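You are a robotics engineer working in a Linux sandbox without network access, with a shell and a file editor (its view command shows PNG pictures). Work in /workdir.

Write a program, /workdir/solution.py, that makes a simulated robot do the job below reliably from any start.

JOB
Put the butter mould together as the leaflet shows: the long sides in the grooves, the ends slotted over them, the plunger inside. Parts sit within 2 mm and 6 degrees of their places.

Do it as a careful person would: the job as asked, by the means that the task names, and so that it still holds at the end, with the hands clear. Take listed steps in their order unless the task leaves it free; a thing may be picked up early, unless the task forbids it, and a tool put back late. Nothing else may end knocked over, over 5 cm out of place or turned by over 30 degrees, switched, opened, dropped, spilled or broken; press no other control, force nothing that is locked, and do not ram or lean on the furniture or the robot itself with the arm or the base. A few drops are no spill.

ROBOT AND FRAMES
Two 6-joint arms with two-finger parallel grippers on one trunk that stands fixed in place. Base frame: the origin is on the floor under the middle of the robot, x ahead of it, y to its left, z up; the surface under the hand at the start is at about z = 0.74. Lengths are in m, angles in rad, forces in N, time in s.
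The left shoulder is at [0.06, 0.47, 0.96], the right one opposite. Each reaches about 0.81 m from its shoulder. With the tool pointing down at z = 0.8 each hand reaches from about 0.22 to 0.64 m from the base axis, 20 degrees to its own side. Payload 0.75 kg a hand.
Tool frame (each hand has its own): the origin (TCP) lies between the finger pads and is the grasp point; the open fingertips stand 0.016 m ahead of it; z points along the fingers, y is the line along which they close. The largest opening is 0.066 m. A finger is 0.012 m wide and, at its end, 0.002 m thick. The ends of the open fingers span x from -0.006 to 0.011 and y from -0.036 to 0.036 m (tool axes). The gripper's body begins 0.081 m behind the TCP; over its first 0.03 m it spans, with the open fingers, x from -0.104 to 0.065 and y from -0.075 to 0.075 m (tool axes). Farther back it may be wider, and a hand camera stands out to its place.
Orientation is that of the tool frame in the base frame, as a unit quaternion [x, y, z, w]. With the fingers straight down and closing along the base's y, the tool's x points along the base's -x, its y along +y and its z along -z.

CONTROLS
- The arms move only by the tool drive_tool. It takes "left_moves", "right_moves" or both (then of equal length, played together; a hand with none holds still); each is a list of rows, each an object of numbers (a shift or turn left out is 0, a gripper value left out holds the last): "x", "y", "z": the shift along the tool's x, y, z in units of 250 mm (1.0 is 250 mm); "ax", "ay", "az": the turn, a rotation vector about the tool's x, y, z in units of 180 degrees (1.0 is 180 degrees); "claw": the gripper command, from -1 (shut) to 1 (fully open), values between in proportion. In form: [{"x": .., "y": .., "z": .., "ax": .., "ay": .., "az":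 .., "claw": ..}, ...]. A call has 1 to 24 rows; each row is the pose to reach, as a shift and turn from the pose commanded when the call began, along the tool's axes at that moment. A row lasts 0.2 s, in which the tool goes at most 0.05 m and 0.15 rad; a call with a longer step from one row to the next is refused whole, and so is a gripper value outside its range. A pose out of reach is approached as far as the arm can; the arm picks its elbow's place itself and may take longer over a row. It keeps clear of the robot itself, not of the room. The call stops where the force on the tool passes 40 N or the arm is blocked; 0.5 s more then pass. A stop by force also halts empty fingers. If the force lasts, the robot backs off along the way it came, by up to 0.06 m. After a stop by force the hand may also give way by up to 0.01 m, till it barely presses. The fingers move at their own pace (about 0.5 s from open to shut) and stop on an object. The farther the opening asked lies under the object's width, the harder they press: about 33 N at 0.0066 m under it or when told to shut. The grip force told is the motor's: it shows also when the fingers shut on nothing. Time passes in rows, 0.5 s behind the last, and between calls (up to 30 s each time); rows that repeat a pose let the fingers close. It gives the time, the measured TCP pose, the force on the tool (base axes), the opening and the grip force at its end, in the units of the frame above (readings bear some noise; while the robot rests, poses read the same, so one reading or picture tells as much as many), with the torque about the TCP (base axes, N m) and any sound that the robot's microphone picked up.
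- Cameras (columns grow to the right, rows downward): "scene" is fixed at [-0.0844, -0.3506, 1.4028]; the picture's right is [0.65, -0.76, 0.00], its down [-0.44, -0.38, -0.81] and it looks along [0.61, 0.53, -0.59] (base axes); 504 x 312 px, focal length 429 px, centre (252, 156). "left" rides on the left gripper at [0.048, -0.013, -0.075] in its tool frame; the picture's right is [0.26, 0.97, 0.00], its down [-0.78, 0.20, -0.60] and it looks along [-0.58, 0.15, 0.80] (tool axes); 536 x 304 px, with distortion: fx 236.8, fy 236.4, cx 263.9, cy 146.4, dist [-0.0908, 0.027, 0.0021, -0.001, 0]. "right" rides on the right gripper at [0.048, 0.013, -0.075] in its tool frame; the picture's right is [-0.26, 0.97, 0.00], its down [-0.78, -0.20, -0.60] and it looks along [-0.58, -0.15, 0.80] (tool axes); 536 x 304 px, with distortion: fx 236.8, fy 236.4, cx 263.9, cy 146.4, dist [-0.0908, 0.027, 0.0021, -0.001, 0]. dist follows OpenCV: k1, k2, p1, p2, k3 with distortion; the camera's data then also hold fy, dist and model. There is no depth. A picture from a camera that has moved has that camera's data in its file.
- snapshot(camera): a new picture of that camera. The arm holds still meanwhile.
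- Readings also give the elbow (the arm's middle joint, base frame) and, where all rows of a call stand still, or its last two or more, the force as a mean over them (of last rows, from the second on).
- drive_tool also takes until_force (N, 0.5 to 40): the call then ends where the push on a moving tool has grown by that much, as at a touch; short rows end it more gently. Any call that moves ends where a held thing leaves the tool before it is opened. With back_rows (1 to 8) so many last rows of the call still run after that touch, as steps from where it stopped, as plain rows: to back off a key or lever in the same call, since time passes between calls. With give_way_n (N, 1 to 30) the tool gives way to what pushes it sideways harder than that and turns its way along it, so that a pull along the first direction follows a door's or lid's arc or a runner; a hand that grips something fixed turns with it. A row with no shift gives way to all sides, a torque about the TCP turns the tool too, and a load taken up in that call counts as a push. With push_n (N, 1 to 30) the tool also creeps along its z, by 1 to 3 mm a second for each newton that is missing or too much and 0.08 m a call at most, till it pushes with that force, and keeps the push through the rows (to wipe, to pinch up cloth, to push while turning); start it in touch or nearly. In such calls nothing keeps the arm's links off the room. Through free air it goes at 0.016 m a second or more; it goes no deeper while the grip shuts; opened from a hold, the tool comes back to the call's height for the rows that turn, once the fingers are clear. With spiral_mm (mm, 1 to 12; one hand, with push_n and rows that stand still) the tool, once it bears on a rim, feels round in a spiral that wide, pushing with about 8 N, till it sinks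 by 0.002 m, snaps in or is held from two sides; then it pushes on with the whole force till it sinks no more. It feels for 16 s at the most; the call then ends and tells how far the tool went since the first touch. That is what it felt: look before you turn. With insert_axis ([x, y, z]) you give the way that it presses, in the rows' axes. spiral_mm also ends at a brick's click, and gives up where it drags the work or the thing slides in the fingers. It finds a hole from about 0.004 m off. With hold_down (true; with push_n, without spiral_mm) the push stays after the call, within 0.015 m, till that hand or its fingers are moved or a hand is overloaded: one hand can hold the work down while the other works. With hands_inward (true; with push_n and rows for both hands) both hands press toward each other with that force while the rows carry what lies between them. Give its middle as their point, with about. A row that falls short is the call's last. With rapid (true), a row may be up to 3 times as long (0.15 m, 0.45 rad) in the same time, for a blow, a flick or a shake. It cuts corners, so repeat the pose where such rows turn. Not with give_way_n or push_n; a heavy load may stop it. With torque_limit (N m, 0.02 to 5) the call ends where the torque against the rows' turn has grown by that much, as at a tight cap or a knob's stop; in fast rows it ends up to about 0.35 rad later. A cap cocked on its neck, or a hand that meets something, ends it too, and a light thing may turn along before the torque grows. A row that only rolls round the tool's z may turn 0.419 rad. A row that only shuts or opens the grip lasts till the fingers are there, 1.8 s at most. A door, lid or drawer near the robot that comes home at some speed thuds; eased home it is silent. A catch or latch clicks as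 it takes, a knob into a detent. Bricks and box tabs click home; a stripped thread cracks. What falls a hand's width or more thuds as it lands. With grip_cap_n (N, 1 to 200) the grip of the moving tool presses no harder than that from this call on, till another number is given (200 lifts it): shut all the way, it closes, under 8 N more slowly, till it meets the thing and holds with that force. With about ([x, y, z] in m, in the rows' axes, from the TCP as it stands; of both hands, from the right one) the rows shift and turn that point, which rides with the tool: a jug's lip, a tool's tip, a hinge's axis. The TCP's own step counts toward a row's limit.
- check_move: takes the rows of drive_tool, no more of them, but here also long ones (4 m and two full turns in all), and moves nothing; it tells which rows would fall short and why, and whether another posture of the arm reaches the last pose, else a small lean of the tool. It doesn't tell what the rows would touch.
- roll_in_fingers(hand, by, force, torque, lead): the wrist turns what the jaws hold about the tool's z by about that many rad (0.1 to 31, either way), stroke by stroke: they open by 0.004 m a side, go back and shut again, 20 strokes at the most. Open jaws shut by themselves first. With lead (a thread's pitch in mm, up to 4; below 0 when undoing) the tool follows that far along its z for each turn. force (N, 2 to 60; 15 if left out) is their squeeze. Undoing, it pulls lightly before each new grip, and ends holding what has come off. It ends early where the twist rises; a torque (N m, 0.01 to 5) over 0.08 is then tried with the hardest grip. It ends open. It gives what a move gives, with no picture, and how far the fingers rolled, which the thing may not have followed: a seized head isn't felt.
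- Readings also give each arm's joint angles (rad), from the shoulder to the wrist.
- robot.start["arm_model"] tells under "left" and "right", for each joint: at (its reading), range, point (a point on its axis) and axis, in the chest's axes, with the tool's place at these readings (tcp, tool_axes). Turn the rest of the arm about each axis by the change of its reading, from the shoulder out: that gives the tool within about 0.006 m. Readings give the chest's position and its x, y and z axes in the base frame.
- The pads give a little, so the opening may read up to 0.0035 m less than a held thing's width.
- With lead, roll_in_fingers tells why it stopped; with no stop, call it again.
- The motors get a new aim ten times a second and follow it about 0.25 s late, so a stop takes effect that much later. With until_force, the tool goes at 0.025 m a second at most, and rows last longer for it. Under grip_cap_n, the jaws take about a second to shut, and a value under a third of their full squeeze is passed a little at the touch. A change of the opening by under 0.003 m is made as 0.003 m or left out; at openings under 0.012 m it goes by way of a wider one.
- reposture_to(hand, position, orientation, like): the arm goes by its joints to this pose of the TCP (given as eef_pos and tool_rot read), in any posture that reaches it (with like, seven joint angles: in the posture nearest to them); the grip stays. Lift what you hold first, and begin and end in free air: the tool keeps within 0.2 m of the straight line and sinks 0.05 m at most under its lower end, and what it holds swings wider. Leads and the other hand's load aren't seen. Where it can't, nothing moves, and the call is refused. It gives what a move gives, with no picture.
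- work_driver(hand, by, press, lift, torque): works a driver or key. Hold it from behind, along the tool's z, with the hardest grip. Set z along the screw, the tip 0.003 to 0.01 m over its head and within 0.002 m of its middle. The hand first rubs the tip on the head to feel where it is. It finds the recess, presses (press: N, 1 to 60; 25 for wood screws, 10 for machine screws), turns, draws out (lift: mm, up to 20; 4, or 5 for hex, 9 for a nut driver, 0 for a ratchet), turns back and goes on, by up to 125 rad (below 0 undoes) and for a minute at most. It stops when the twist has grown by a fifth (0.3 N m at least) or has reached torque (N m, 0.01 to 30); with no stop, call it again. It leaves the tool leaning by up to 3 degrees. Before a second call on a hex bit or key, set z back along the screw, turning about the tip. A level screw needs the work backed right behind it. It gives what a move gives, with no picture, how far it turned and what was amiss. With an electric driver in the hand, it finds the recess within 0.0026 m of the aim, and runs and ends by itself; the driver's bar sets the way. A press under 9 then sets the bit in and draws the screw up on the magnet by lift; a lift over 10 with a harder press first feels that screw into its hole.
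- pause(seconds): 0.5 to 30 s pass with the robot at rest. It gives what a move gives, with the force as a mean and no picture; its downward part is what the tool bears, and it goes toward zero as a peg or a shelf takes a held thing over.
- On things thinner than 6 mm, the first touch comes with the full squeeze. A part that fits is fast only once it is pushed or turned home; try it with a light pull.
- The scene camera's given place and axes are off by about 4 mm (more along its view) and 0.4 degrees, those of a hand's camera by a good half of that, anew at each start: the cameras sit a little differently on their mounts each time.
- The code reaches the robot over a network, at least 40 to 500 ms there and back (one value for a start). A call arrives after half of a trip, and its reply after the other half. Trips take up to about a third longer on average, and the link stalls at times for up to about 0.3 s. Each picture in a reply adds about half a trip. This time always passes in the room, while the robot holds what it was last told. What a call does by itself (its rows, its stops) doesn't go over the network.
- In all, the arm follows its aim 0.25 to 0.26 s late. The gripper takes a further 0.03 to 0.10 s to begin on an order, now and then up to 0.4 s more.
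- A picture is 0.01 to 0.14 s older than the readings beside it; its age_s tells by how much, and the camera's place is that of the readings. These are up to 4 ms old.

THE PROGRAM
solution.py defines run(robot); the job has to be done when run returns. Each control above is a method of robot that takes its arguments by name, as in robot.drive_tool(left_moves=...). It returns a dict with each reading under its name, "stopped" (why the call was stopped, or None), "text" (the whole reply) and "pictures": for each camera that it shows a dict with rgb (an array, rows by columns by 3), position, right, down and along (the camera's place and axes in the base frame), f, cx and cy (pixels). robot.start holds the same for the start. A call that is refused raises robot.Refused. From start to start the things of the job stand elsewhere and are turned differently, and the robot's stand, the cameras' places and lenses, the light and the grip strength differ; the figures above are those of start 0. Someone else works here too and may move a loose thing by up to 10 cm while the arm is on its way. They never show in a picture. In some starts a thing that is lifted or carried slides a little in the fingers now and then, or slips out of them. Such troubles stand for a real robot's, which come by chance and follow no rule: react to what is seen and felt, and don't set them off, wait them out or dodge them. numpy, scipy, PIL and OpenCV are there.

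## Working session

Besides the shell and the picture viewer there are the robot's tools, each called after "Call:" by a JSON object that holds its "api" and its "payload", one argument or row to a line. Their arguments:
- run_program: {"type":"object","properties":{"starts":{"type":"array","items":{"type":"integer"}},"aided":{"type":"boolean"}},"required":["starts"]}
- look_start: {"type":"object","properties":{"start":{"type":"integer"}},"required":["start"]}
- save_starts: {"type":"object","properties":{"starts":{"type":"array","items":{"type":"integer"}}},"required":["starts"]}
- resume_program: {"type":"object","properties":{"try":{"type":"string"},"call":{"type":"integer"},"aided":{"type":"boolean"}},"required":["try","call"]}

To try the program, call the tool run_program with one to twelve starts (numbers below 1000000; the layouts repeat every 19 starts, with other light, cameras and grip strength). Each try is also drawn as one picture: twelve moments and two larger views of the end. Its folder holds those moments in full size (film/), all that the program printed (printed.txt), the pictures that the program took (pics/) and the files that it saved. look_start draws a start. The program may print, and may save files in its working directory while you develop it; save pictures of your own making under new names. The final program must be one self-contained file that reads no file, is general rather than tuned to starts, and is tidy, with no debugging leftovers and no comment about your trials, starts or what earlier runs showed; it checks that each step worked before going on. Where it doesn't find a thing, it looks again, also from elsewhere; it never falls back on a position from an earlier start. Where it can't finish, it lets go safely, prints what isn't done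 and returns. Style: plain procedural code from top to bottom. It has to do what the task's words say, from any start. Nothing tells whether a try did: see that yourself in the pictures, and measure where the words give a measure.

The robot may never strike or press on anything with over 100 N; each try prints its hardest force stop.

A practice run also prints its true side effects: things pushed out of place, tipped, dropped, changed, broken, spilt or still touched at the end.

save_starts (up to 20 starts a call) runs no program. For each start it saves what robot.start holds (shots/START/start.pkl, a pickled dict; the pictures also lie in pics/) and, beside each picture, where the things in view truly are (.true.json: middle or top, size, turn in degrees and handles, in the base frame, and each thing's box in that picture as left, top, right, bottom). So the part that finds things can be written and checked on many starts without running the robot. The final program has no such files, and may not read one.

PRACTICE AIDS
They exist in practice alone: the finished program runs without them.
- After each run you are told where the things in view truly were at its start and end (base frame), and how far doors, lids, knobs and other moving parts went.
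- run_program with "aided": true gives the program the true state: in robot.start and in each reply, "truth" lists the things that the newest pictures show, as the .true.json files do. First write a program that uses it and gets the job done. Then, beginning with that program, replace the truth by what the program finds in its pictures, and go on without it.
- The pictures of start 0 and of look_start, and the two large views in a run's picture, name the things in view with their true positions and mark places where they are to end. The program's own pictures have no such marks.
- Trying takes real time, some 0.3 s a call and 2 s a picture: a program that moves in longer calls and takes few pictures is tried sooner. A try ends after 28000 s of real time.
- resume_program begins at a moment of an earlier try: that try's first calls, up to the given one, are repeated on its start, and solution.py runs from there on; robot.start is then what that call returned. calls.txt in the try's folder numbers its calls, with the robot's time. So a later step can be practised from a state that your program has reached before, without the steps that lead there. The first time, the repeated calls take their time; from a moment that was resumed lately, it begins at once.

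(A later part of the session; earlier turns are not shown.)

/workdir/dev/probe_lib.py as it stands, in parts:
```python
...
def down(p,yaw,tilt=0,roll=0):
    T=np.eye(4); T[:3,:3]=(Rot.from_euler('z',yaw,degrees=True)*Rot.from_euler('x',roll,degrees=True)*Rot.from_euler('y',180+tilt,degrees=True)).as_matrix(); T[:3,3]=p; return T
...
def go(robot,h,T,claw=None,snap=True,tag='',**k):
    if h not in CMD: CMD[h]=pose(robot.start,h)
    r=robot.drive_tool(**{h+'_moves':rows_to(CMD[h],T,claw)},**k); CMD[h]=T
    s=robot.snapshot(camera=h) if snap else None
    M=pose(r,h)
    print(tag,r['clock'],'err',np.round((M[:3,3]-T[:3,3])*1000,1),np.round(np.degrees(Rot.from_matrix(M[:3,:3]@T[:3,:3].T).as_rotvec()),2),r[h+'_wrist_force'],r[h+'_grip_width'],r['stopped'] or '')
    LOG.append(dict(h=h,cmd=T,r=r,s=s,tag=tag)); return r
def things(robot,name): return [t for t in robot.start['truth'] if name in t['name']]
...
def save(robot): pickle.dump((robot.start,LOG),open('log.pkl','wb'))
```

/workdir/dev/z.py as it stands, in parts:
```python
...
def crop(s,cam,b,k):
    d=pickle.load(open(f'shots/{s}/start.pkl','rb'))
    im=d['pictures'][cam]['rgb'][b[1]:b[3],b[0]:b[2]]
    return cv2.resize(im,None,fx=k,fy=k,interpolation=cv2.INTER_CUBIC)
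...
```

Call:
{"api": "run_program", "payload": {
  "starts": [0],
  "aided": true
}}

```text
start 0: the program ran to its end; ended at 108 s after 74 calls; force stops 0; side effects: bm side1 is still touched; picture: runs/005_start0/film.png
truly, at the start (base frame, m): butter mould base middle [0.474, 0.153, 0.751], turned -119.0 degrees; long mould side middle [0.455, 0.6, 0.778], turned -18.0 degrees; short mould end middle [0.51, -0.124, 0.774], turned 18.0 degrees; long mould side middle [0.438, 0.547, 0.778], turned -18.0 degrees; short mould end middle [0.528, -0.177, 0.774], turned 18.0 degrees; butter mould plunger middle [0.509, 0.345, 0.783], turned 11.0 degrees; draining block middle [0.519, -0.151, 0.75], turned -72.0 degrees; leaflet middle [0.748, 0.189, 0.873], turned -88.0 degrees; enamel burner cap middle [0.64, -0.42, 0.744], turned -90.0 degrees; knurled brass nut middle [0.46, -0.55, 0.746], turned -90.0 degrees; draining block middle [0.446, 0.573, 0.75], turned -108.0 degrees
truly, at the end (base frame, m): butter mould base middle [0.474, 0.153, 0.751], turned -119.0 degrees; long mould side middle [0.452, 0.596, 0.778], turned -17.0 degrees; short mould end middle [0.51, -0.124, 0.774], turned 18.0 degrees; long mould side middle [0.367, 0.084, 0.891], turned -59.0 degrees; short mould end middle [0.528, -0.177, 0.774], turned 18.0 degrees; butter mould plunger middle [0.509, 0.344, 0.783], turned 11.0 degrees; draining block middle [0.519, -0.151, 0.75], turned -72.0 degrees; leaflet middle [0.748, 0.189, 0.873], turned -88.0 degrees
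.5 err [ 2.5  0.3 -1.6] [0.06 0.09 0.95] [4.0, -2.5, 0.9] 0.066 
base 20.5 err [-0.3 -2.1 -6.9] [0.6  0.54 0.3 ] [4.3, -4.2, -1.0] 0.066 
base 23.3 err [-3.3 -3.2 -0.1] [0.06 0.15 0.41] [-5.9, 2.5, -1.0] 0.066 
base 26.3 err [-0.4 -2.2 -4.6] [ 0.18  0.52 -1.12] [4.2, -1.7, -1.3] 0.066 
base 29.2 err [ 2.2 -0.4 -0.8] [0.21 0.31 0.19] [2.1, -1.6, -0.9] 0.066 
 31.9 err [-3.1 -0.7 -6.5] [ 0.34  0.92 -0.57] [0.3, 0.3, -1.8] 0.066 
plunger 33.6 err [-3.4 -2.5  0.1] [-0.21  0.25  0.24] [-4.5, 1.3, 0.0] 0.066 
plunger 36.0 err [-1.2 -3.5 -4.3] [-0.2   0.71  0.09] [4.5, -0.6, -1.4] 0.066 
plunger 38.8 err [ 3.6 -0.6  3.1] [-0.57 -0.52  0.31] [1.8, 0.9, 0.6] 0.066 
plunger 42.2 err [-2.5 -2.4  0.1] [ 0.01  0.04 -0.85] [-5.0, 1.0, 1.0] 0.066 
plunger 44.9 err [-2.2 -2.3  0.1] [-0.26  0.22 -0.59] [-5.7, 1.9, -0.6] 0.066 
long 47.5 err [ 0.8 -4.3 -6.2] [-0.95  0.73  0.5 ] [4.5, 0.7, -0.1] 0.066 
long 49.3 err [ 1.  -3.2 -1.5] [-1.26  0.16  0.01] [2.6, 0.2, 0.1] 0.066 
long 51.3 err [ 0.6 -4.9 -4.2] [-0.81  0.23  0.07] [4.1, -0.7, -2.0] 0.066 
long 53.8 err [-3.5 -5.4 -7.9] [-1.24  0.9   0.29] [-0.2, -0.7, -2.2] 0.066 
long 57.0 err [-2.3 -6.6 -2.9] [-0.97  0.09  0.21] [-3.8, -1.9, 0.4] 0.066 
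long 59.8 err [-1.4 -4.9 -3.7] [-1.42  0.05  0.73] [-4.0, -2.8, -0.6] 0.066 
long 63.8 err [ 1.2 -2.1 -5.3] [-1.34  0.33 -0.3 ] [4.0, 2.2, -0.9] 0.0461 
long 65.3 err [ 2.1 -2.3  1.8] [-1.01 -0.54 -0.19] [0.9, 0.0, 1.7] 0.0461 
long 66.7 err [ 1.9 -3.   2.2] [-1.01 -0.54 -0.19] [0.7, 0.2, 1.4] 0.0461 
grip 68.6 err [ 2.1 -3.3  0.7] [-0.77 -0.46 -0.19] [0.9, 1.5, 3.0] 0.0091 
held 70.5 err [ -3.7  -6.1 -10.7] [-1.46  1.04 -0.42] [-0.2, 0.3, -3.5] 0.0089 
held 74.4 err [-0.9  2.6  0.4] [ 0.3   0.17 -0.59] [-4.0, 4.2, -0.2] 0.0089 
held 79.8 err [  0.2   3.4 -11.4] [1.24 1.   0.67] [0.6, 0.8, -2.4] 0.0089 
short 82.0 err [-0.  -3.6  1.7] [-0.17  0.32 -0.86] [-5.2, -4.1, -0.4] 0.066 
short 84.6 err [-1.   1.2 -8.3] [-0.89  0.81 -0.12] [5.4, 4.5, -1.3] 0.066 
short 87.5 err [-1.6  1.9  1.4] [-0.19 -0.22 -0.14] [-5.4, -2.0, 0.6] 0.066 
short 89.3 err [-0.4  0.3  1.7] [ 0.41 -0.02  0.23] [-5.6, -2.7, 0.7] 0.066 
short 95.1 err [ 1.2 -2.2  1. ] [-0.25  0.28  0.09] [-2.3, -2.6, 0.3] 0.066 
short 97.5 err [0.1 4.1 2. ] [-0.21 -0.19  0.94] [-4.7, -4.7, 0.3] 0.066 
 102.7 err [ 3.4 -0.8 -6.4] [-0.59  0.27 -0.85] [5.2, 5.6, 0.3] 0.066 
observe 105.0 err [ 0.8 -2.8 -0.1] [-0.41 -0.39  0.  ] [-1.1, -3.0, 0.2] 0.066 
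observe 107.2 err [ 0.8  0.2 -8.6] [-1.12 -0.02 -0.12] [2.2, 5.0, -0.7] 0.066
```

```bash
cd /workdir; cat > dev/sheet.py <<'E'
import pickle,numpy as np,cv2,sys
from PIL import Image
def sheet(ims,cols=3,k=1,out='/workdir/dev/z1.png',labels=None):
    ims=[cv2.resize(i,(int(536*k),int(304*k)),interpolation=cv2.INTER_CUBIC if i.shape[1]<536*k else cv2.INTER_AREA) for i in ims]
    if labels is not None:
        for i,l in zip(ims,labels): cv2.putText(i,str(l),(4,16),0,0.55,(255,255,0),1,cv2.LINE_AA)
    while len(ims)%cols: ims.append(ims[0]*0)
    Image.fromarray(np.vstack([np.hstack(ims[i:i+cols]) for i in range(0,len(ims),cols)])).save(out)
if __name__=='__main__':
    st,L=pickle.load(open(sys.argv[1]+'/log.pkl','rb'))
    idx=[int(a) for a in sys.argv[4:]]
    idx=[i for i in idx if L[i]['s']]
    sheet([L[i]['s']['pictures'][L[i]['h']]['rgb'] for i in idx],int(sys.argv[2]),float(sys.argv[3]),labels=idx)
E
python3 dev/sheet.py runs/005_start0 3 1 12 13 17 18 23 24 25 26 27 28 29 30 31 34 37
```

```text
(no output)
```

View /workdir/dev/z1.png

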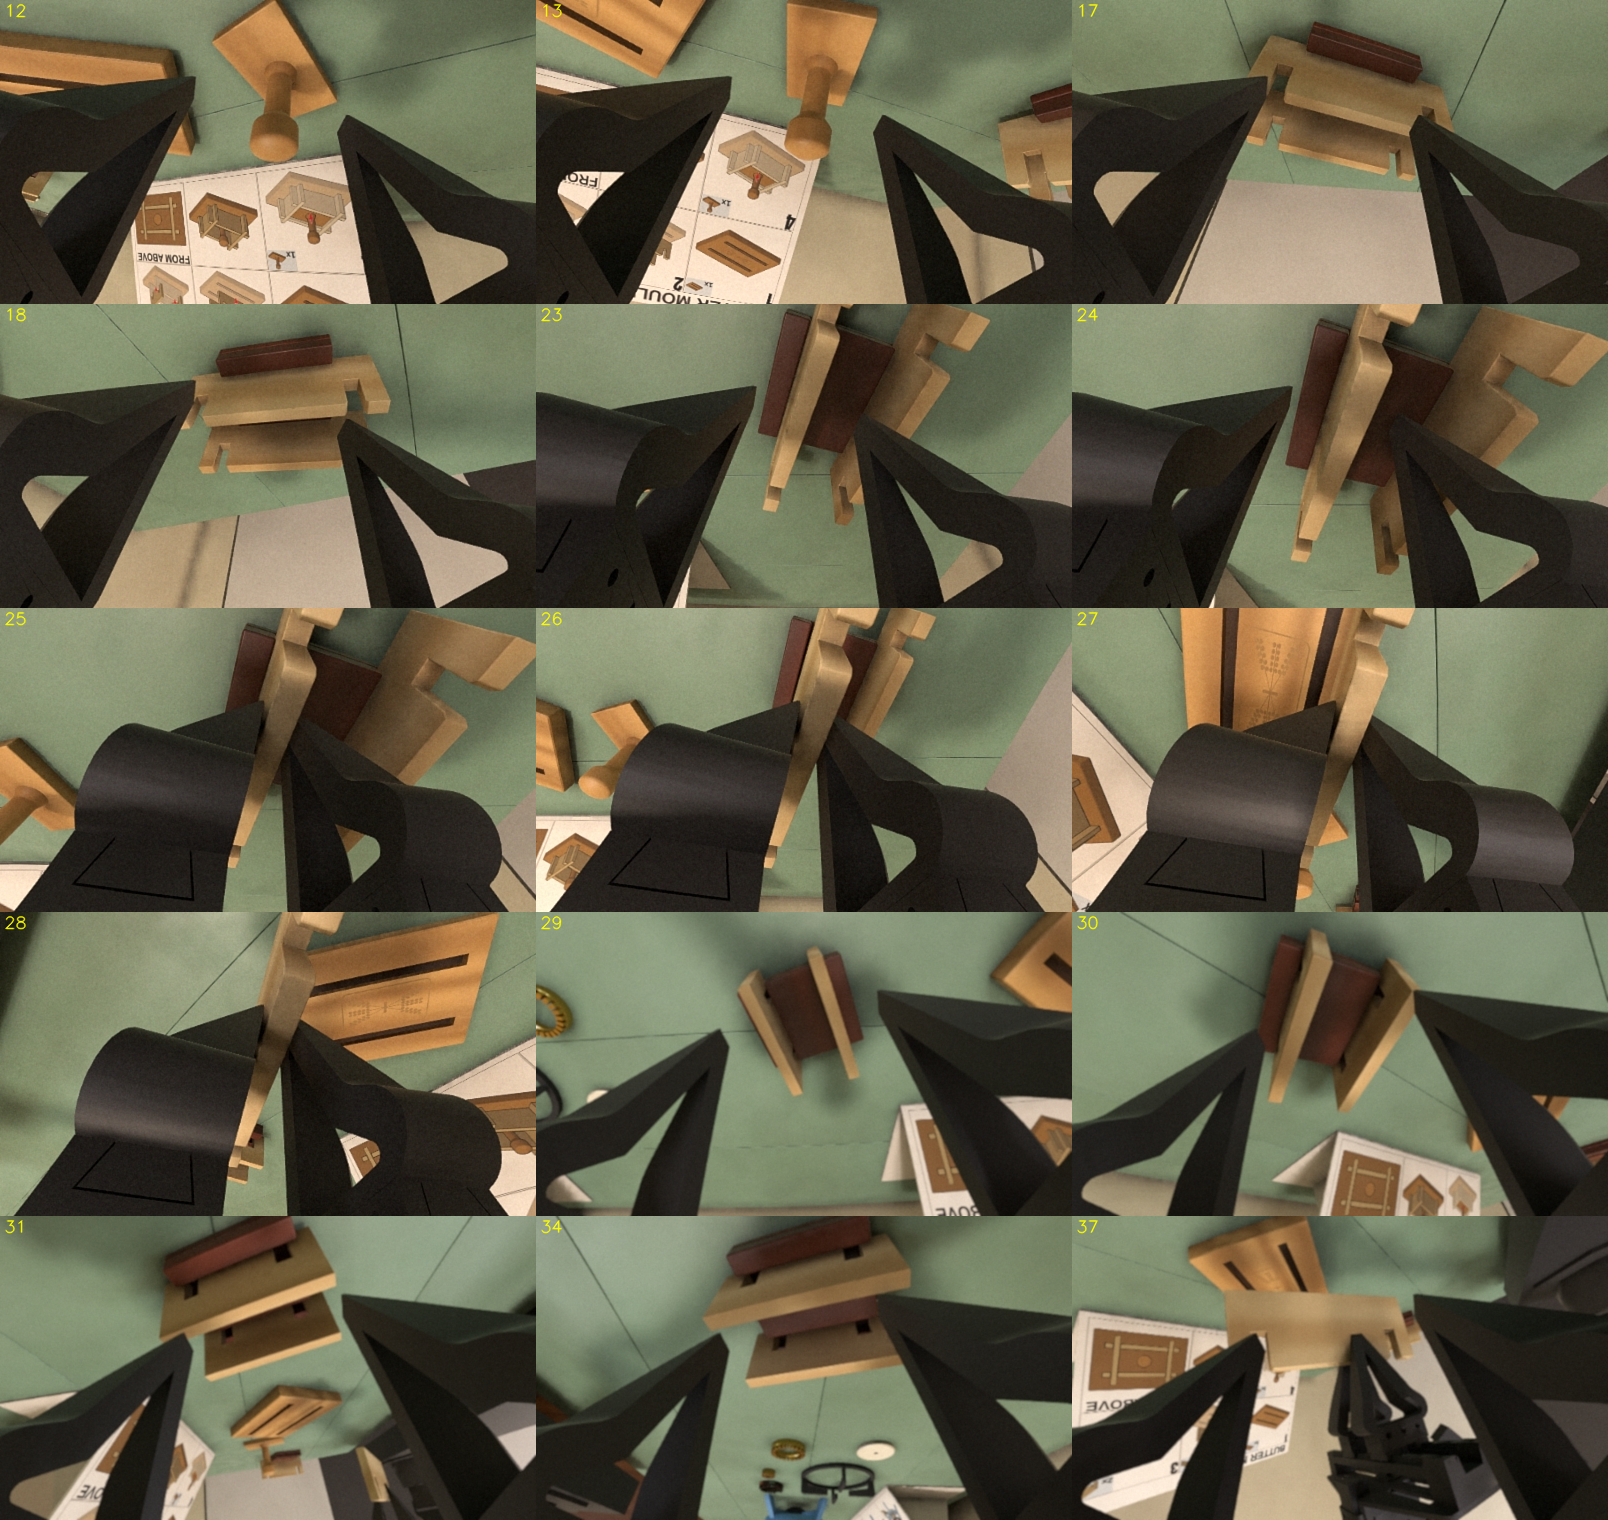

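```bash
cd /workdir; cat > dev/v0.py <<'E'
import numpy as np, cv2, pickle
from scipy.spatial.transform import Rotation as Rot
def frame(R=np.eye(3),p=(0,0,0)):
    T=np.eye(4);T[:3,:3]=R;T[:3,3]=p;return T
def twist(v): return frame(Rot.from_rotvec(v[3:]).as_matrix(),v[:3])
def rz(a): return Rot.from_euler('z',a,degrees=True).as_matrix()
inv=np.linalg.inv
def app(T,P): return P@T[:3,:3].T+T[:3,3]
def campose(p): 
    R=np.array([p['right'],p['down'],p['along']]).T
    return frame(Rot.from_matrix(R).as_matrix(),p['position'])
def project(p,P):
    z=np.maximum(P[:,2],1e-3);x=P[:,0]/z;y=P[:,1]/z
    k1,k2,p1,p2,k3=p.get('dist',np.zeros(5));r=x*x+y*y;k=1+r*(k1+r*(k2+r*k3))
    return np.stack([p['f']*(x*k+2*p1*x*y+p2*(r+2*x*x))+p['cx'],p.get('fy',p['f'])*(y*k+p1*(r+2*y*y)+2*p2*x*y)+p['cy']],1)-0.5
def prism(out,lo,hi,axes):
    out=np.array(out,float);n=len(out);E=[]
    def P(q,w):
        v=np.zeros(3);v[axes[0]],v[axes[1]],v[axes[2]]=q[0],q[1],w;return v
    for i in range(n):
        a,b=out[i],out[(i+1)%n]
        E+=[(P(a,lo),P(b,lo)),(P(a,hi),P(b,hi)),(P(a,lo),P(a,hi))]
    return E
def rect(x0,x1,y0,y1): return [(x0,y0),(x1,y0),(x1,y1),(x0,y1)]
G0=dict(gy=.035,gw=.012,gl=.153,gd=.007,bl=.19,bw=.135,ln=.054,lw=.012,ld=.027,lc=.002,ll=.15,lh=.06,lt=.01,sp=.028,sn=.035,sw=.012,sd=.027,sl=.112,sh=.053,st=.01,pl=.099,pw=.055,ph=.01,kl=.07,kw=.1)
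def base(g):
    E=prism(rect(-g['bl']/2,g['bl']/2,-g['bw']/2,g['bw']/2),0,.022,(0,1,2))
    for s in(-1,1):
        r=rect(-g['gl']/2,g['gl']/2,s*g['gy']-g['gw']/2,s*g['gy']+g['gw']/2)
        E+=prism(r,.022,.022,(0,1,2))[::3]
    return np.array(E),np.array([[[-.095,-.0675,0],[.095,.0675,.022]]])
def plate(L,H,t,n,w,d,c,up):
    o=[(-L/2,0),(L/2,0),(L/2,H)]
    for m in (n,-n): o+=[(m+w/2+c,H),(m+w/2,H-c),(m+w/2,H-d),(m-w/2,H-d),(m-w/2,H-c),(m-w/2-c,H)]
    o+=[(-L/2,H)]
    B=[[(-L/2,0),(L/2,H-d)],[(-L/2,0),(-n-w/2,H-c)],[(n+w/2,0),(L/2,H-c)],[(-n+w/2,0),(n-w/2,H-c)],[(-L/2,0),(-n-w/2-c,H)],[(n+w/2+c,0),(L/2,H)],[(-n+w/2+c,0),(n-w/2-c,H)]]
    o=np.array(o);B=np.array(B)
    if not up: o[:,1]=H-o[:,1];B[:,:,1]=H-B[:,::-1,1]
    return np.array(prism(o,-t/2,t/2,(0,2,1))),np.insert(B,1,[[-t/2,t/2]],axis=2)
def pair(m,g):
    E,B=m;o=np.array([0,g['sp'],0]);z=np.array([0,0,.008])
    return np.vstack([E+o+z,E-o+z]),np.vstack([B+o+z,B-o+z,[[[-g['kl']/2,-g['kw']/2,0],[g['kl']/2,g['kw']/2,.02]]]])
def longs(g): return pair(plate(g['ll'],g['lh'],g['lt'],g['ln'],g['lw'],g['ld'],g['lc'],True),g)
def shorts(g): return pair(plate(g['sl'],g['sh'],g['st'],g['sn'],g['sw'],g['sd'],g['lc'],False),g)
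def plunger(g):
    return np.array(prism(rect(-g['pl']/2,g['pl']/2,-g['pw']/2,g['pw']/2),0,g['ph'],(0,1,2))),np.array([[[-g['pl']/2,-g['pw']/2,0],[g['pl']/2,g['pw']/2,g['ph']]],[[-.009,-.009,0],[.009,.009,.07]],[[-.016,-.016,.065],[.016,.016,.087]]])
def samples(E,step=.002):
    I=[];U=[]
    for i,(a,b) in enumerate(E):
        n=int(np.linalg.norm(b-a)/step)
        if n>=2: I+=[i]*(n-1);U+=list(np.arange(1,n)/n)
    return np.array(I),np.array(U)
def hidden(P,c,B):
    d=c-P;d=np.where(abs(d)<1e-9,1e-9,d)
    t0=(B[None,:,0]+5e-5-P[:,None])/d[:,None];t1=(B[None,:,1]-5e-5-P[:,None])/d[:,None]
    a=np.minimum(t0,t1).max(2);b=np.maximum(t0,t1).min(2)
    return ((a<b)&(b>0)&(a<1)).any(1)
def fingers(rgb):
    f=cv2.GaussianBlur(rgb,(0,0),1.5).astype(float);m=((f.max(2)<85)&(f[...,0]<1.3*f[...,1]+3)&(f[...,1]<1.12*f[...,0]+4)).astype(np.uint8)
    m=cv2.morphologyEx(m,cv2.MORPH_OPEN,np.ones((3,3)));n,l=cv2.connectedComponents(m)
    return cv2.dilate(np.isin(l,[k for k in np.unique(l[-1]) if k]).astype(np.uint8),np.ones((9,9)))
def match(p,img,fm,T,E,B,I,U,R):
    P=E[I,0]+(E[I,1]-E[I,0])*U[:,None];D=E[I,1]-E[I,0];D/=np.linalg.norm(D,axis=1)[:,None]
    q=project(p,app(T,P));t=project(p,app(T,P+D*1e-4))-q;t/=np.linalg.norm(t,axis=1)[:,None]+1e-12;n=t[:,::-1]*[1,-1]
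    ok=~hidden(P,inv(T)[:3,3],B)&(q[:,0]>3)&(q[:,1]>3)&(q[:,0]<img.shape[1]-4)&(q[:,1]<img.shape[0]-4)
    ok[ok]&=fm[q[ok,1].astype(int),q[ok,0].astype(int)]==0
    k=np.nonzero(ok)[0]
    d=q[k][None]-q[k][:,None];near=(abs((d*n[k][:,None]).sum(2))<3)&(abs((d*t[k][:,None]).sum(2))<2.5)&(I[k][None]!=I[k][:,None])
    crowd=near.any(1)
    s=np.arange(-R-1,R+1.01,.5)
    prof=0
    for a in(-1,0,1):
        xy=(q[k][:,None]+s[None,:,None]*n[k][:,None]+a*t[k][:,None]).astype(np.float32)
        prof=prof+cv2.remap(img,xy[...,0],xy[...,1],cv2.INTER_CUBIC,borderMode=cv2.BORDER_REPLICATE)/3
    g=np.linalg.norm(prof[:,3:]-prof[:,:-3],axis=2);s=(s[3:]+s[:-3])/2
    pk=(g[:,1:-1]>=g[:,2:])&(g[:,1:-1]>g[:,:-2])
    sc=pk*np.minimum(g[:,1:-1],.25)*np.exp(-.5*(s[1:-1]/(R*.6))**2);j=sc.argmax(1)+1;r=np.arange(len(k))
    a,b,c=g[r,j-1],g[r,j],g[r,j+1];off=s[j]+.25*(a-c)/np.minimum(a-2*b+c,-1e-6)
    w=np.clip((b-.04)/.1,0,1)*(sc.max(1)>0)*np.where(crowd,.05 if R<4 else .5,1)
    return k,q[k]+np.clip(off,-R,R)[:,None]*n[k],n[k],w
def feat(rgb):
    l=np.log(cv2.GaussianBlur(rgb.astype(np.float32),(0,0),.6)+25)
    return np.dstack([l.mean(2),2.5*(l[...,0]-l[...,1]),1.0*(l[...,1]-l[...,2])]).astype(np.float32)
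def fit(p,T,m,radii=(14,14,10,10,7,7,5,4,3,2.5,2.5)):
    E,B=m;I,U=samples(E);img=feat(p['rgb']);fm=fingers(p['rgb']);P=E[I,0]+(E[I,1]-E[I,0])*U[:,None]
    for R in radii:
        k,q,n,w=match(p,img,fm,T,E,B,I,U,R)
        for it in range(3):
            f=lambda T:((project(p,app(T,P[k]))-q)*n).sum(1)
            r=f(T);J=np.stack([(f(T@twist(np.eye(6)[i]*1e-5))-r)/1e-5 for i in range(6)],1)
            W=w/(1+(r/(R*.2))**2)
            T=T@twist(-np.linalg.solve(J.T@(J*W[:,None])+np.diag([1e5]*3+[3e3]*3),J.T@(W*r)))
    r=f(T)
    return T,(I[k],U[k],q,n,w),np.average(abs(r)<.7,weights=w),np.sqrt(np.average(np.minimum(r*r,1),weights=w))
def silhouette(p,T,B):
    m=np.zeros(p['rgb'].shape[:2],np.uint8)
    for b in B:
        C=np.array([[b[i,0],b[j,1],b[k,2]] for i in(0,1) for j in(0,1) for k in(0,1)])
        cv2.fillConvexPoly(m,cv2.convexHull(np.round(project(p,app(T,C))).astype(np.int32)),1)
    return m
def acquire(p,T,B):
    f=cv2.GaussianBlur(p['rgb'],(0,0),1).astype(np.float32)+5
    wood=(f[...,0]>1.13*f[...,1])&(f[...,1]>1.25*f[...,2])|(f[...,0]>1.5*f[...,1]);green=f[...,1]>1.08*f[...,0]
    sc=wood.astype(np.float32)-green; m=silhouette(p,T,B).astype(np.float32)
    m=m*2-cv2.dilate(m,np.ones((15,15)))
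    r=cv2.matchTemplate(np.pad(sc,45),m,cv2.TM_CCORR);_,_,_,(x,y)=cv2.minMaxLoc(r)
    return twist([0,0,0,-(y-45)/p['f'],(x-45)/p['f'],0])@T
def draw(p,T,m,k=1):
    E,B=m;I,U=samples(E,.001);P=E[I,0]+(E[I,1]-E[I,0])*U[:,None];im=cv2.resize(p['rgb'],None,fx=k,fy=k,interpolation=cv2.INTER_CUBIC)
    for x,y in np.round((project(p,app(T,P[~hidden(P,inv(T)[:3,3],B)]))+.5)*k-.5).astype(int):
        if 0<=x<im.shape[1] and 0<=y<im.shape[0]: im[y,x]=(0,255,255)
    return im
E
cat > dev/cal0.py <<'E'
import sys;sys.path.insert(0,'dev')
from v0 import *
from sheet import sheet
from scipy.optimize import least_squares
st,L=pickle.load(open('runs/005_start0/log.pkl','rb'))
W=dict(base=frame(rz(-119),[.474,.153,.74]),long=frame(rz(-18),[.4465,.5735,.74]),short=frame(rz(18),[.519,-.1505,.74]),plunger=frame(rz(11),[.509,.345,.74]))
M=dict(base=base,long=longs,short=shorts,plunger=plunger)
free=dict(base=['gy','gw','gl','bw'],long=['ln','lw','ld','lc','lt','lh','sp'],short=['sn','sw','sd','st','sh','sp'],plunger=['pw','ph'])
g=dict(G0);ims=[]
for tag in M:
    V=[l for l in L if l['tag']==tag][:10 if tag=='base' else 8]
    ps=[l['s']['pictures'][l['h']] for l in V]
    Ts=[acquire(p,inv(campose(p))@W[tag],M[tag](g)[1]) for p in ps]
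    for rnd in range(4):
        F=[fit(p,T,M[tag](g),*([] if rnd<2 else [(4,3,2.5)])) for p,T in zip(ps,Ts)];Ts=[f[0] for f in F]
        def res(x):
            gg=dict(g);gg.update(zip(free[tag],x));E=M[tag](gg)[0];o=[]
            for i,(p,f) in enumerate(zip(ps,F)):
                I,U,q,n,w=f[1];P=E[I,0]+(E[I,1]-E[I,0])*U[:,None]
                o.append(((project(p,app(Ts[i]@twist(x[len(free[tag])+6*i:][:6]),P))-q)*n).sum(1)*np.sqrt(w)*(f[2]>.5 or rnd==0))
            return np.concatenate(o+[(x[:len(free[tag])]-[g[k] for k in free[tag]])*100,x[len(free[tag]):]])
        x=least_squares(res,np.r_[[g[k] for k in free[tag]],np.zeros(6*len(ps))],loss='cauchy',f_scale=.5,x_scale=.001,max_nfev=15).x
        g.update(zip(free[tag],x))
    print(tag,{k:round(g[k]*1000,2) for k in free[tag]})
    for l,p,f in zip(V,ps,F):
        C=W[tag]@inv(f[0]);C0=campose(p)
        print('  in %.2f rms %.2f'%f[2:],'dpos',np.round((C[:3,3]-C0[:3,3])*1000,1),'drot',np.round(np.degrees(Rot.from_matrix(C[:3,:3]@C0[:3,:3].T).as_rotvec()),2),l['r'][l['h']+'_joint angles'])
    ims+=[draw(ps[i],F[i][0],M[tag](g),2) for i in ((1,2) if tag!='long' else (1,7))]
sheet(ims,2,1.5)
pickle.dump(g,open('dev/g.pkl','wb'))
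E
time python3 dev/cal0.py
```

```text
base {'gy': np.float64(33.34), 'gw': np.float64(10.18), 'gl': np.float64(151.86), 'bw': np.float64(135.09)}
  in 0.98 rms 0.28 dpos [-5.9 -3.8  0.8] drot [-1.96 -0.27  1.24] [0.723, 0.405, 0.0, 1.484, -0.002, 1.258, 0.115]
  in 0.85 rms 0.43 dpos [-5.2 -3.   2.4] drot [-1.9  -0.07  1.43] [0.719, 0.358, 0.0, 1.822, -0.035, 0.735, 0.126]
  in 0.98 rms 0.21 dpos [-4.3 -3.9  1.1] drot [-2.18 -0.73  1.32] [0.737, 0.592, 0.0, 1.326, -0.005, 1.223, 0.733]
  in 0.96 rms 0.29 dpos [ 3.  -4.   4.3] drot [-1.73  0.53  1.09] [0.737, 0.745, 0.0, 1.052, -0.003, 1.344, 1.599]
  in 0.99 rms 0.17 dpos [ 4.5 -1.1  2.7] drot [-1.69  0.66  0.85] [0.684, 0.881, 0.0, 0.794, -0.002, 1.468, 2.416]
  in 1.00 rms 0.19 dpos [-3.7 -2.4  1.5] drot [-2.16 -0.16  0.93] [0.674, 0.932, 0.0, 0.771, 0.023, 1.719, 0.079]
  in 0.98 rms 0.25 dpos [-7.3 -0.6  0. ] drot [-2.08 -0.57  1.34] [0.627, 0.539, 0.0, 1.447, -0.003, 1.171, -0.763]
  in 1.00 rms 0.18 dpos [-5.8  2.8  0.7] drot [-2.03 -0.48  1.26] [0.572, 0.614, 0.0, 1.29, 0.0, 1.243, -1.689]
  in 0.90 rms 0.37 dpos [-7.7 -0.9  1.6] drot [-1.16 -1.01  2.16] [0.449, 0.394, 0.0, 1.808, 0.387, 0.792, -1.222]
  in 0.97 rms 0.27 dpos [-6.2 -2.9  2.9] drot [-1.72 -0.1   1.65] [0.723, 0.319, 0.0, 2.107, -0.25, 0.225, 0.342]
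long {'ln': np.float64(55.08), 'lw': np.float64(11.08), 'ld': np.float64(27.27), 'lc': np.float64(1.0), 'lt': np.float64(10.24), 'lh': np.float64(59.71), 'sp': np.float64(28.11)}
  in 0.94 rms 0.30 dpos [2.1 0.5 1.2] drot [-1.13 -1.29  1.36] [-0.138, 0.258, 0.0, 1.801, 0.017, 1.098, 1.117]
  in 0.97 rms 0.27 dpos [ 0.7 -1.1  0.9] drot [-1.66 -0.97  1.02] [0.073, 0.234, 0.0, 2.0, -0.396, 0.867, 1.581]
  in 0.98 rms 0.28 dpos [ 1.5 -2.4  0.6] drot [-1.16 -1.07  1.39] [-0.04, 0.112, 0.0, 2.15, -0.232, 0.719, 0.909]
  in 0.95 rms 0.30 dpos [-0.1 -3.5 -0.1] drot [-0.76 -1.24  1.5 ] [-0.216, 0.077, 0.0, 2.082, 0.024, 0.934, -0.051]
  in 0.94 rms 0.31 dpos [-4.3 -0.9 -0.5] drot [-0.09 -1.26  1.69] [-0.447, 0.173, 0.0, 2.025, 0.208, 0.925, -1.442]
  in 0.96 rms 0.26 dpos [-6.3  3.  -0.2] drot [-0.44 -1.71  1.57] [-0.457, 0.375, 0.0, 1.714, 0.162, 1.159, -2.262]
  in 0.97 rms 0.29 dpos [-2.6 -2.8 -1.3] drot [-0.66 -1.45  1.42] [-0.232, 0.216, 0.0, 1.948, 0.024, 0.99, -0.567]
  in 0.86 rms 0.44 dpos [-2.8 -2.5 -1.1] drot [-0.71 -1.47  1.52] [-0.232, 0.278, 0.0, 1.991, 0.024, 0.869, -0.565]
short {'sn': np.float64(33.55), 'sw': np.float64(9.82), 'sd': np.float64(25.34), 'st': np.float64(10.64), 'sh': np.float64(51.98), 'sp': np.float64(28.41)}
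  in 0.97 rms 0.32 dpos [ 4.4 -1.4  2. ] drot [ 0.61  3.24 -5.34] [0.663, 0.654, 0.0, 1.133, 0.002, 1.36, 0.361]
  in 0.95 rms 0.34 dpos [ 1.9 -3.4  0.3] drot [ 1.5   3.87 -5.93] [0.576, 0.611, 0.0, 1.396, 0.077, 1.016, -0.506]
  in 0.87 rms 0.42 dpos [ 1.1 -5.5 -0.6] drot [ 1.84  4.5  -4.85] [0.403, 0.721, 0.0, 1.222, 0.353, 1.19, -1.611]
  in 0.93 rms 0.36 dpos [ 2.2 -8.8 -2.4] drot [ 1.55  3.93 -5.41] [0.565, 0.749, 0.0, 1.084, 0.005, 1.306, -1.326]
  in 0.97 rms 0.26 dpos [12.6 -2.5 -0. ] drot [ 0.54  3.9  -6.28] [0.733, 0.794, 0.0, 1.028, -0.155, 1.279, 1.295]
  in 0.91 rms 0.38 dpos [  6.3 -11.  -11.4] drot [-0.36  4.45 -4.61] [0.724, 1.141, 0.0, 0.351, -0.15, 1.702, 1.913]
plunger {'pw': np.float64(54.88), 'ph': np.float64(10.39)}
  in 1.00 rms 0.16 dpos [-1.6 -3.4 -3.2] drot [-1.49 -0.84  1.15] [0.323, 0.361, 0.0, 1.667, 0.007, 1.115, 0.148]
  in 0.98 rms 0.22 dpos [-2.9 -0.3 -0.5] drot [-1.18 -0.84  1.69] [0.182, 0.272, 0.0, 2.025, 0.304, 0.586, -0.745]
  in 1.00 rms 0.15 dpos [-2.9 -3.2 -1. ] drot [-1.99  0.21  0.99] [0.449, 0.225, 0.0, 2.225, -0.948, 0.283, 1.321]
  in 1.00 rms 0.14 dpos [ 4.  -0.2  0.9] drot [-2.15  0.12  1.11] [0.435, 0.503, 0.0, 1.525, -0.175, 1.105, 1.545]
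  in 1.00 rms 0.15 dpos [0.2 1.6 1.3] drot [-1.81 -1.16  0.75] [0.325, 0.567, 0.0, 1.321, 0.007, 1.255, 2.056]
real	0m22.128s
user	0m26.689s
sys	0m0.312s
```

View /workdir/dev/z1.png

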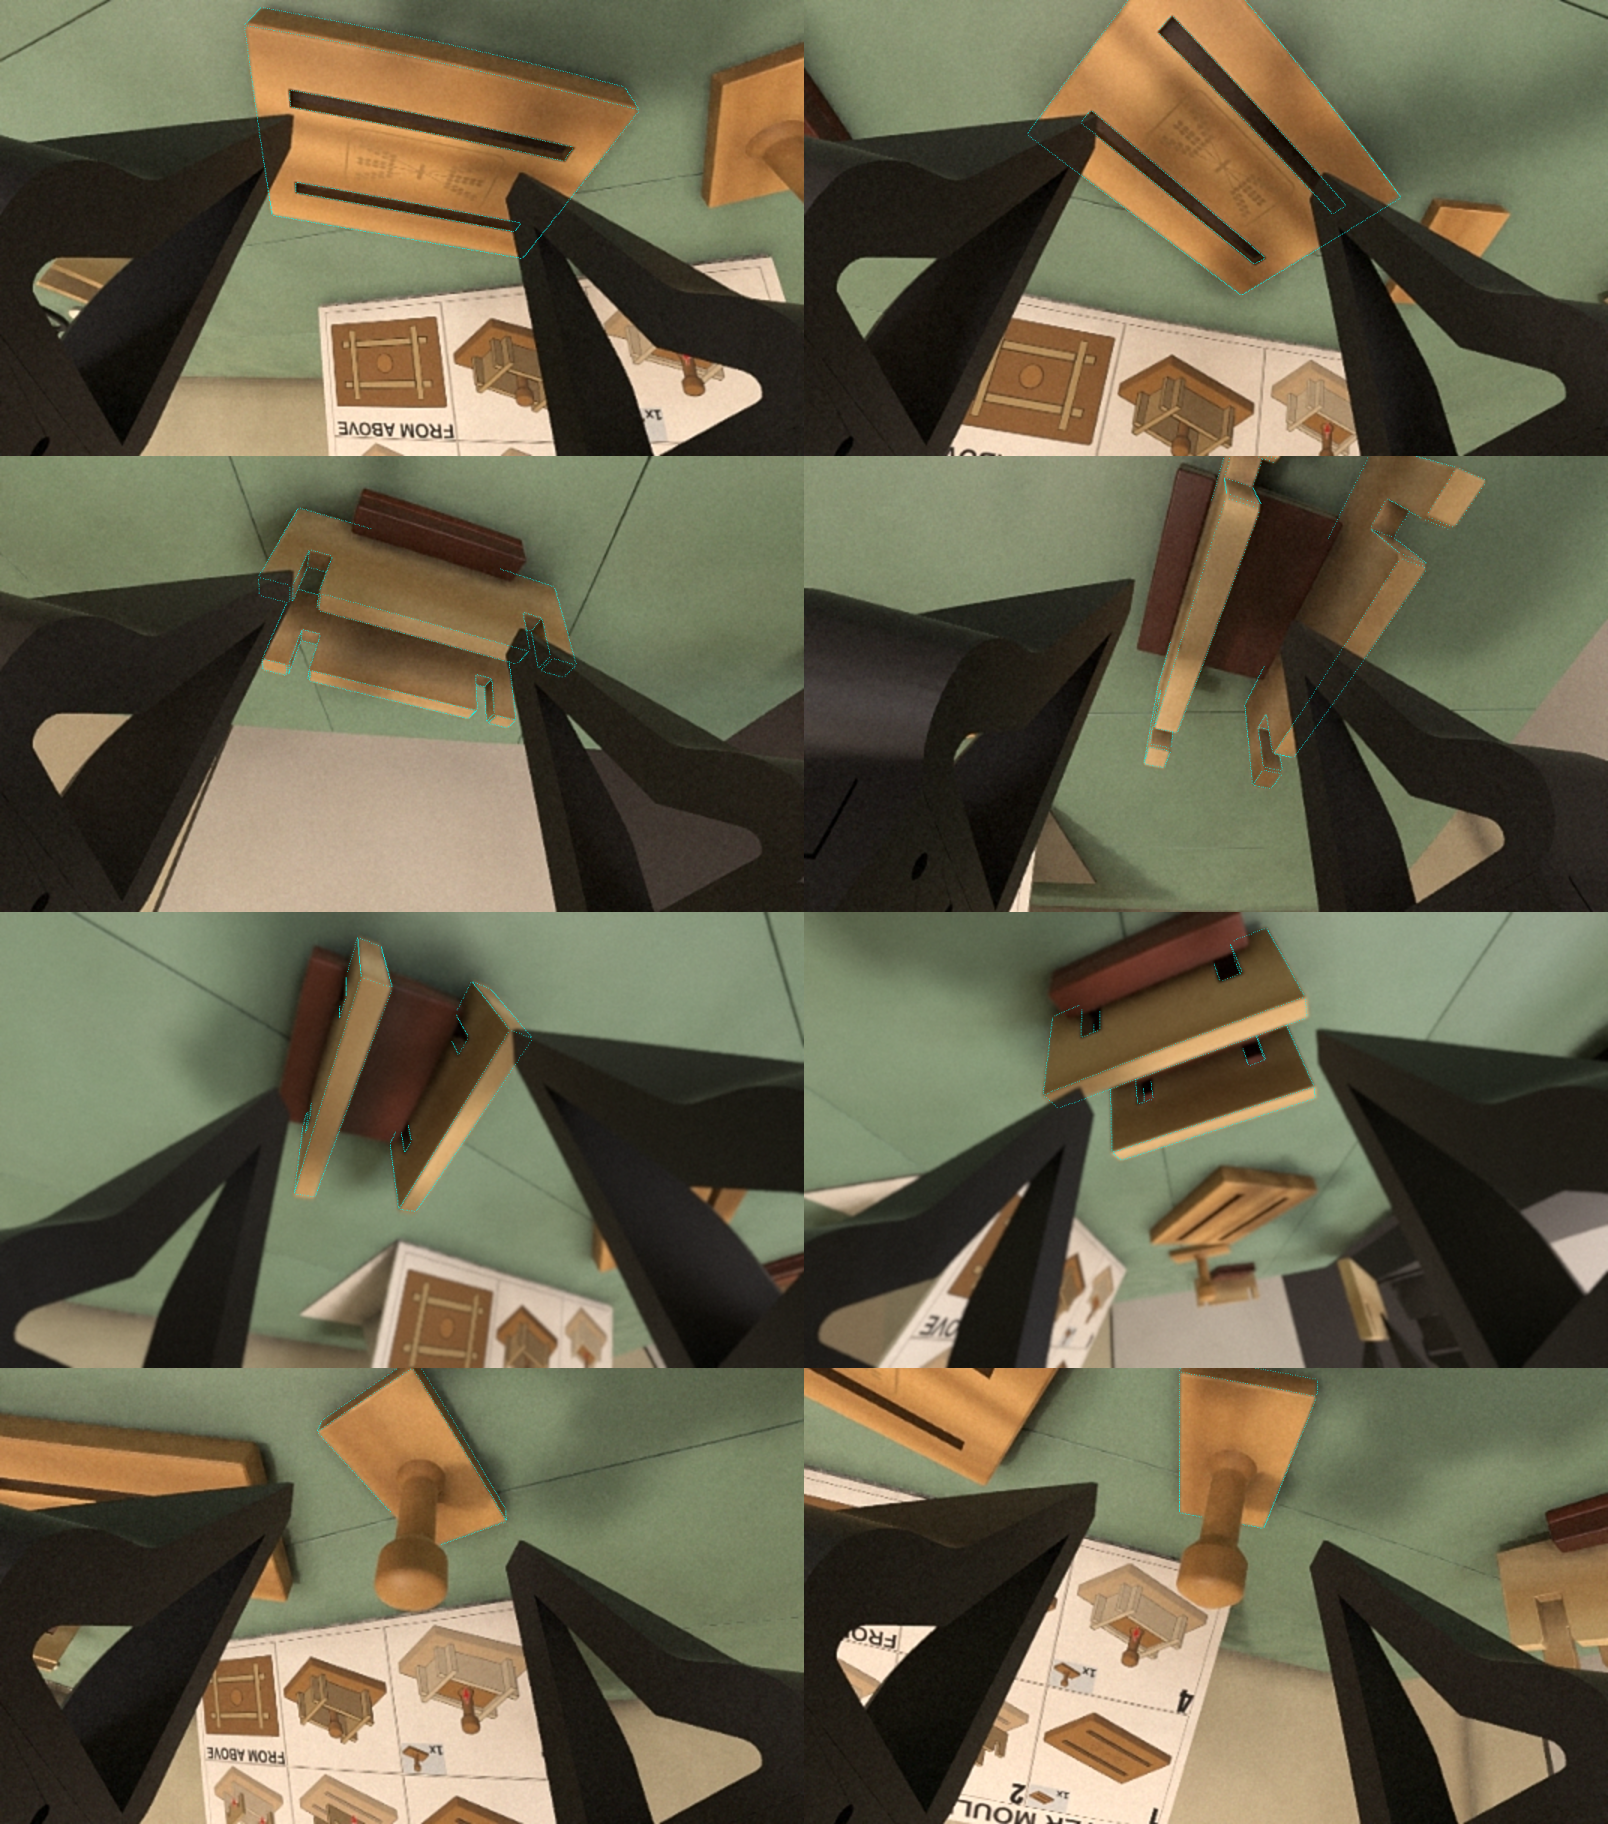

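```bash
cd /workdir; cat > dev/cal1.py <<'E'
import sys;sys.path.insert(0,'dev')
import v0
from v0 import *
from scipy.optimize import least_squares
from PIL import Image
st,L=pickle.load(open('runs/005_start0/log.pkl','rb'))
_,L4=None,pickle.load(open('runs/004_start0/log.pkl','rb'))
g=pickle.load(open('dev/g.pkl','rb'))
W=frame(rz(-119),[.474,.153,.74])
ps=[s['pictures']['left'] for r,s in L4[:4]]+[L[i]['s']['pictures']['left'] for i in (0,2,5,6)]
# mean profile across groove, rectified
for p in ps:
    T=acquire(p,inv(campose(p))@W,base(g)[1]);T,_,a,b=fit(p,T,base(g));fm=fingers(p['rgb'])
    o=[]
    for s in(-1,1):
        ys=np.arange(-.012,.01201,.0001);xs=np.arange(-.07,.07,.001)
        P=np.array([[x,s*g['gy']+y,.022] for x in xs for y in ys]);q=project(p,app(T,P)).astype(np.float32).reshape(len(xs),len(ys),2)
        ok=(cv2.remap(fm,q[...,0],q[...,1],0,borderValue=1)==0).all(1)
        if ok.sum()<10: continue
        w=[]
        for gam in(1,1.6,2.2):
            v=cv2.remap((p['rgb'][...,0].astype(np.float32)/255)**gam,q[...,0],q[...,1],cv2.INTER_CUBIC)[ok].mean(0)
            lo=v[105:135].mean();h1=v[20:40].mean();h2=v[-40:-20].mean()
            w.append(round((np.clip((h1-v[40:120])/(h1-lo),-1,2).sum()+np.clip((h2-v[120:200])/(h2-lo),-1,2).sum())*.1,2))
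        print('px/mm %.2f'%np.linalg.norm(q[ok][:,130]-q[ok][:,120],axis=1).mean(),w)
def crop(i,b,k=6):
    return cv2.resize(L[i]['s']['pictures'][L[i]['h']]['rgb'][b[1]:b[1]+70,b[0]:b[0]+84],None,fx=k,fy=k,interpolation=cv2.INTER_CUBIC)
Image.fromarray(np.vstack([np.hstack([crop(24,(390,30)),crop(25,(395,45)),crop(25,(250,0))]),np.hstack([crop(37,(275,80)),crop(37,(145,70)),crop(12,(235,100))])])).save('dev/z1.png')
E
python3 dev/cal1.py
```

```text
px/mm 0.96 [np.float32(10.13), np.float32(10.37), np.float32(10.56)]
px/mm 0.76 [np.float32(10.71), np.float32(10.9), np.float32(11.08)]
px/mm 1.38 [np.float32(10.25), np.float32(10.42), np.float32(10.55)]
px/mm 1.02 [np.float32(10.82), np.float32(10.95), np.float32(11.06)]
px/mm 1.80 [np.float32(10.39), np.float32(10.51), np.float32(10.63)]
px/mm 1.11 [np.float32(10.59), np.float32(10.74), np.float32(10.89)]
px/mm 1.55 [np.float32(10.41), np.float32(10.52), np.float32(10.59)]
px/mm 1.84 [np.float32(11.14), np.float32(11.12), np.float32(11.12)]
px/mm 0.93 [np.float32(10.05), np.float32(10.29), np.float32(10.48)]
px/mm 0.70 [np.float32(10.57), np.float32(10.82), np.float32(11.05)]
px/mm 1.24 [np.float32(10.17), np.float32(10.29), np.float32(10.39)]
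px/mm 0.93 [np.float32(10.67), np.float32(10.87), np.float32(11.04)]
px/mm 1.39 [np.float32(10.35), np.float32(10.42), np.float32(10.48)]
px/mm 1.13 [np.float32(10.39), np.float32(10.65), np.float32(10.87)]
px/mm 1.25 [np.float32(10.43), np.float32(10.54), np.float32(10.63)]
px/mm 0.90 [np.float32(10.68), np.float32(10.88), np.float32(11.07)]
```

View /workdir/dev/z1.png

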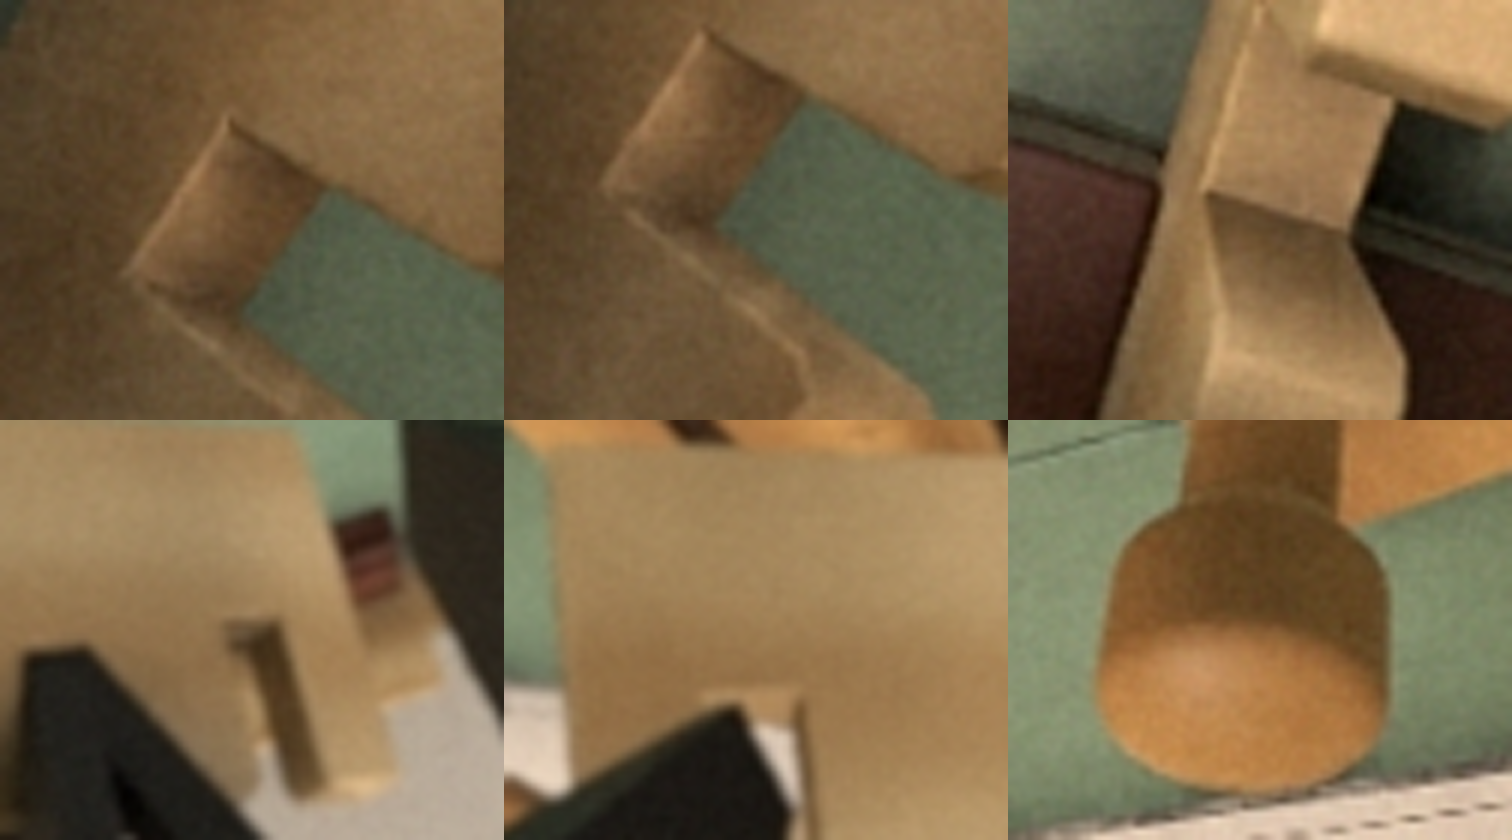

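```bash
cd /workdir
cat >> dev/probe_lib.py <<'E'
SH={'left':np.array([.06,.47,.96]),'right':np.array([.06,-.47,.96])};LA,LB,LC=.30594,.3,.2
def fk(h,q):
    E=lambda s,a:Rot.from_euler(s,a).as_matrix()
    R1=E('ZY',[q[0],q[1]]);R2=R1@E('y',q[2]);R=R2@E('ZYZ',q[3:]);T=np.eye(4);T[:3,:3]=R
    T[:3,3]=SH[h]+LA*R1[:,2]+LB*R2[:,2]+LC*R[:,2];return T
def ik(h,T):
    w=T[:3,3]-LC*T[:3,2]-SH[h];d=np.linalg.norm(w);q1=np.arctan2(w[1],w[0])
    q3=np.arccos(np.clip((d*d-LA*LA-LB*LB)/(2*LA*LB),-1,1));q2=np.arctan2(np.hypot(*w[:2]),w[2])-np.arctan2(LB*np.sin(q3),LA+LB*np.cos(q3))
    R=Rot.from_euler('ZY',[q1,q2+q3]).as_matrix().T@T[:3,:3]
    return np.r_[q1,q2,q3,Rot.from_matrix(R).as_euler('ZYZ')]
E
cat dev/probe_lib.py > solution.py; cat >> solution.py <<'E'
def run(robot):
    b=things(robot,'base')[0]; c=np.array(b['centre'])
    for h,p in (('left',[.3,.42,.85]),('right',[.36,-.3,.85])):
        go(robot,h,down(p+np.array([0,0,.1]),0),snap=False)
        for cl in (1,.7,.4,.1,-.2,-.5,-.72,-1):
            go(robot,h,down(p,0,-20),claw=cl,tag='finger')
        go(robot,h,down(p+np.array([0,0,.1]),0),claw=1,snap=False)
    yaw=(b['yaw']+35+90)%180-90-35
    go(robot,'left',down([c[0]-.01,c[1]+.01,.9],yaw),snap=False)
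    T=down([c[0]-.01,c[1]+.01,.84],yaw);go(robot,'left',T,tag='home');q0=ik('left',T)
    for j,(s,n) in enumerate([(.002,8),(.004,8),(.004,8),(.006,6),(.006,6),(.006,6)]):
        for k in list(range(1,n))+list(range(n,-n,-1))+list(range(-n,1,2)):
            q=q0.copy();q[j]+=k*s
            go(robot,'left',fk('left',q),tag=f'j{j}')
    save(robot)
E
```

```text
(no output)
```

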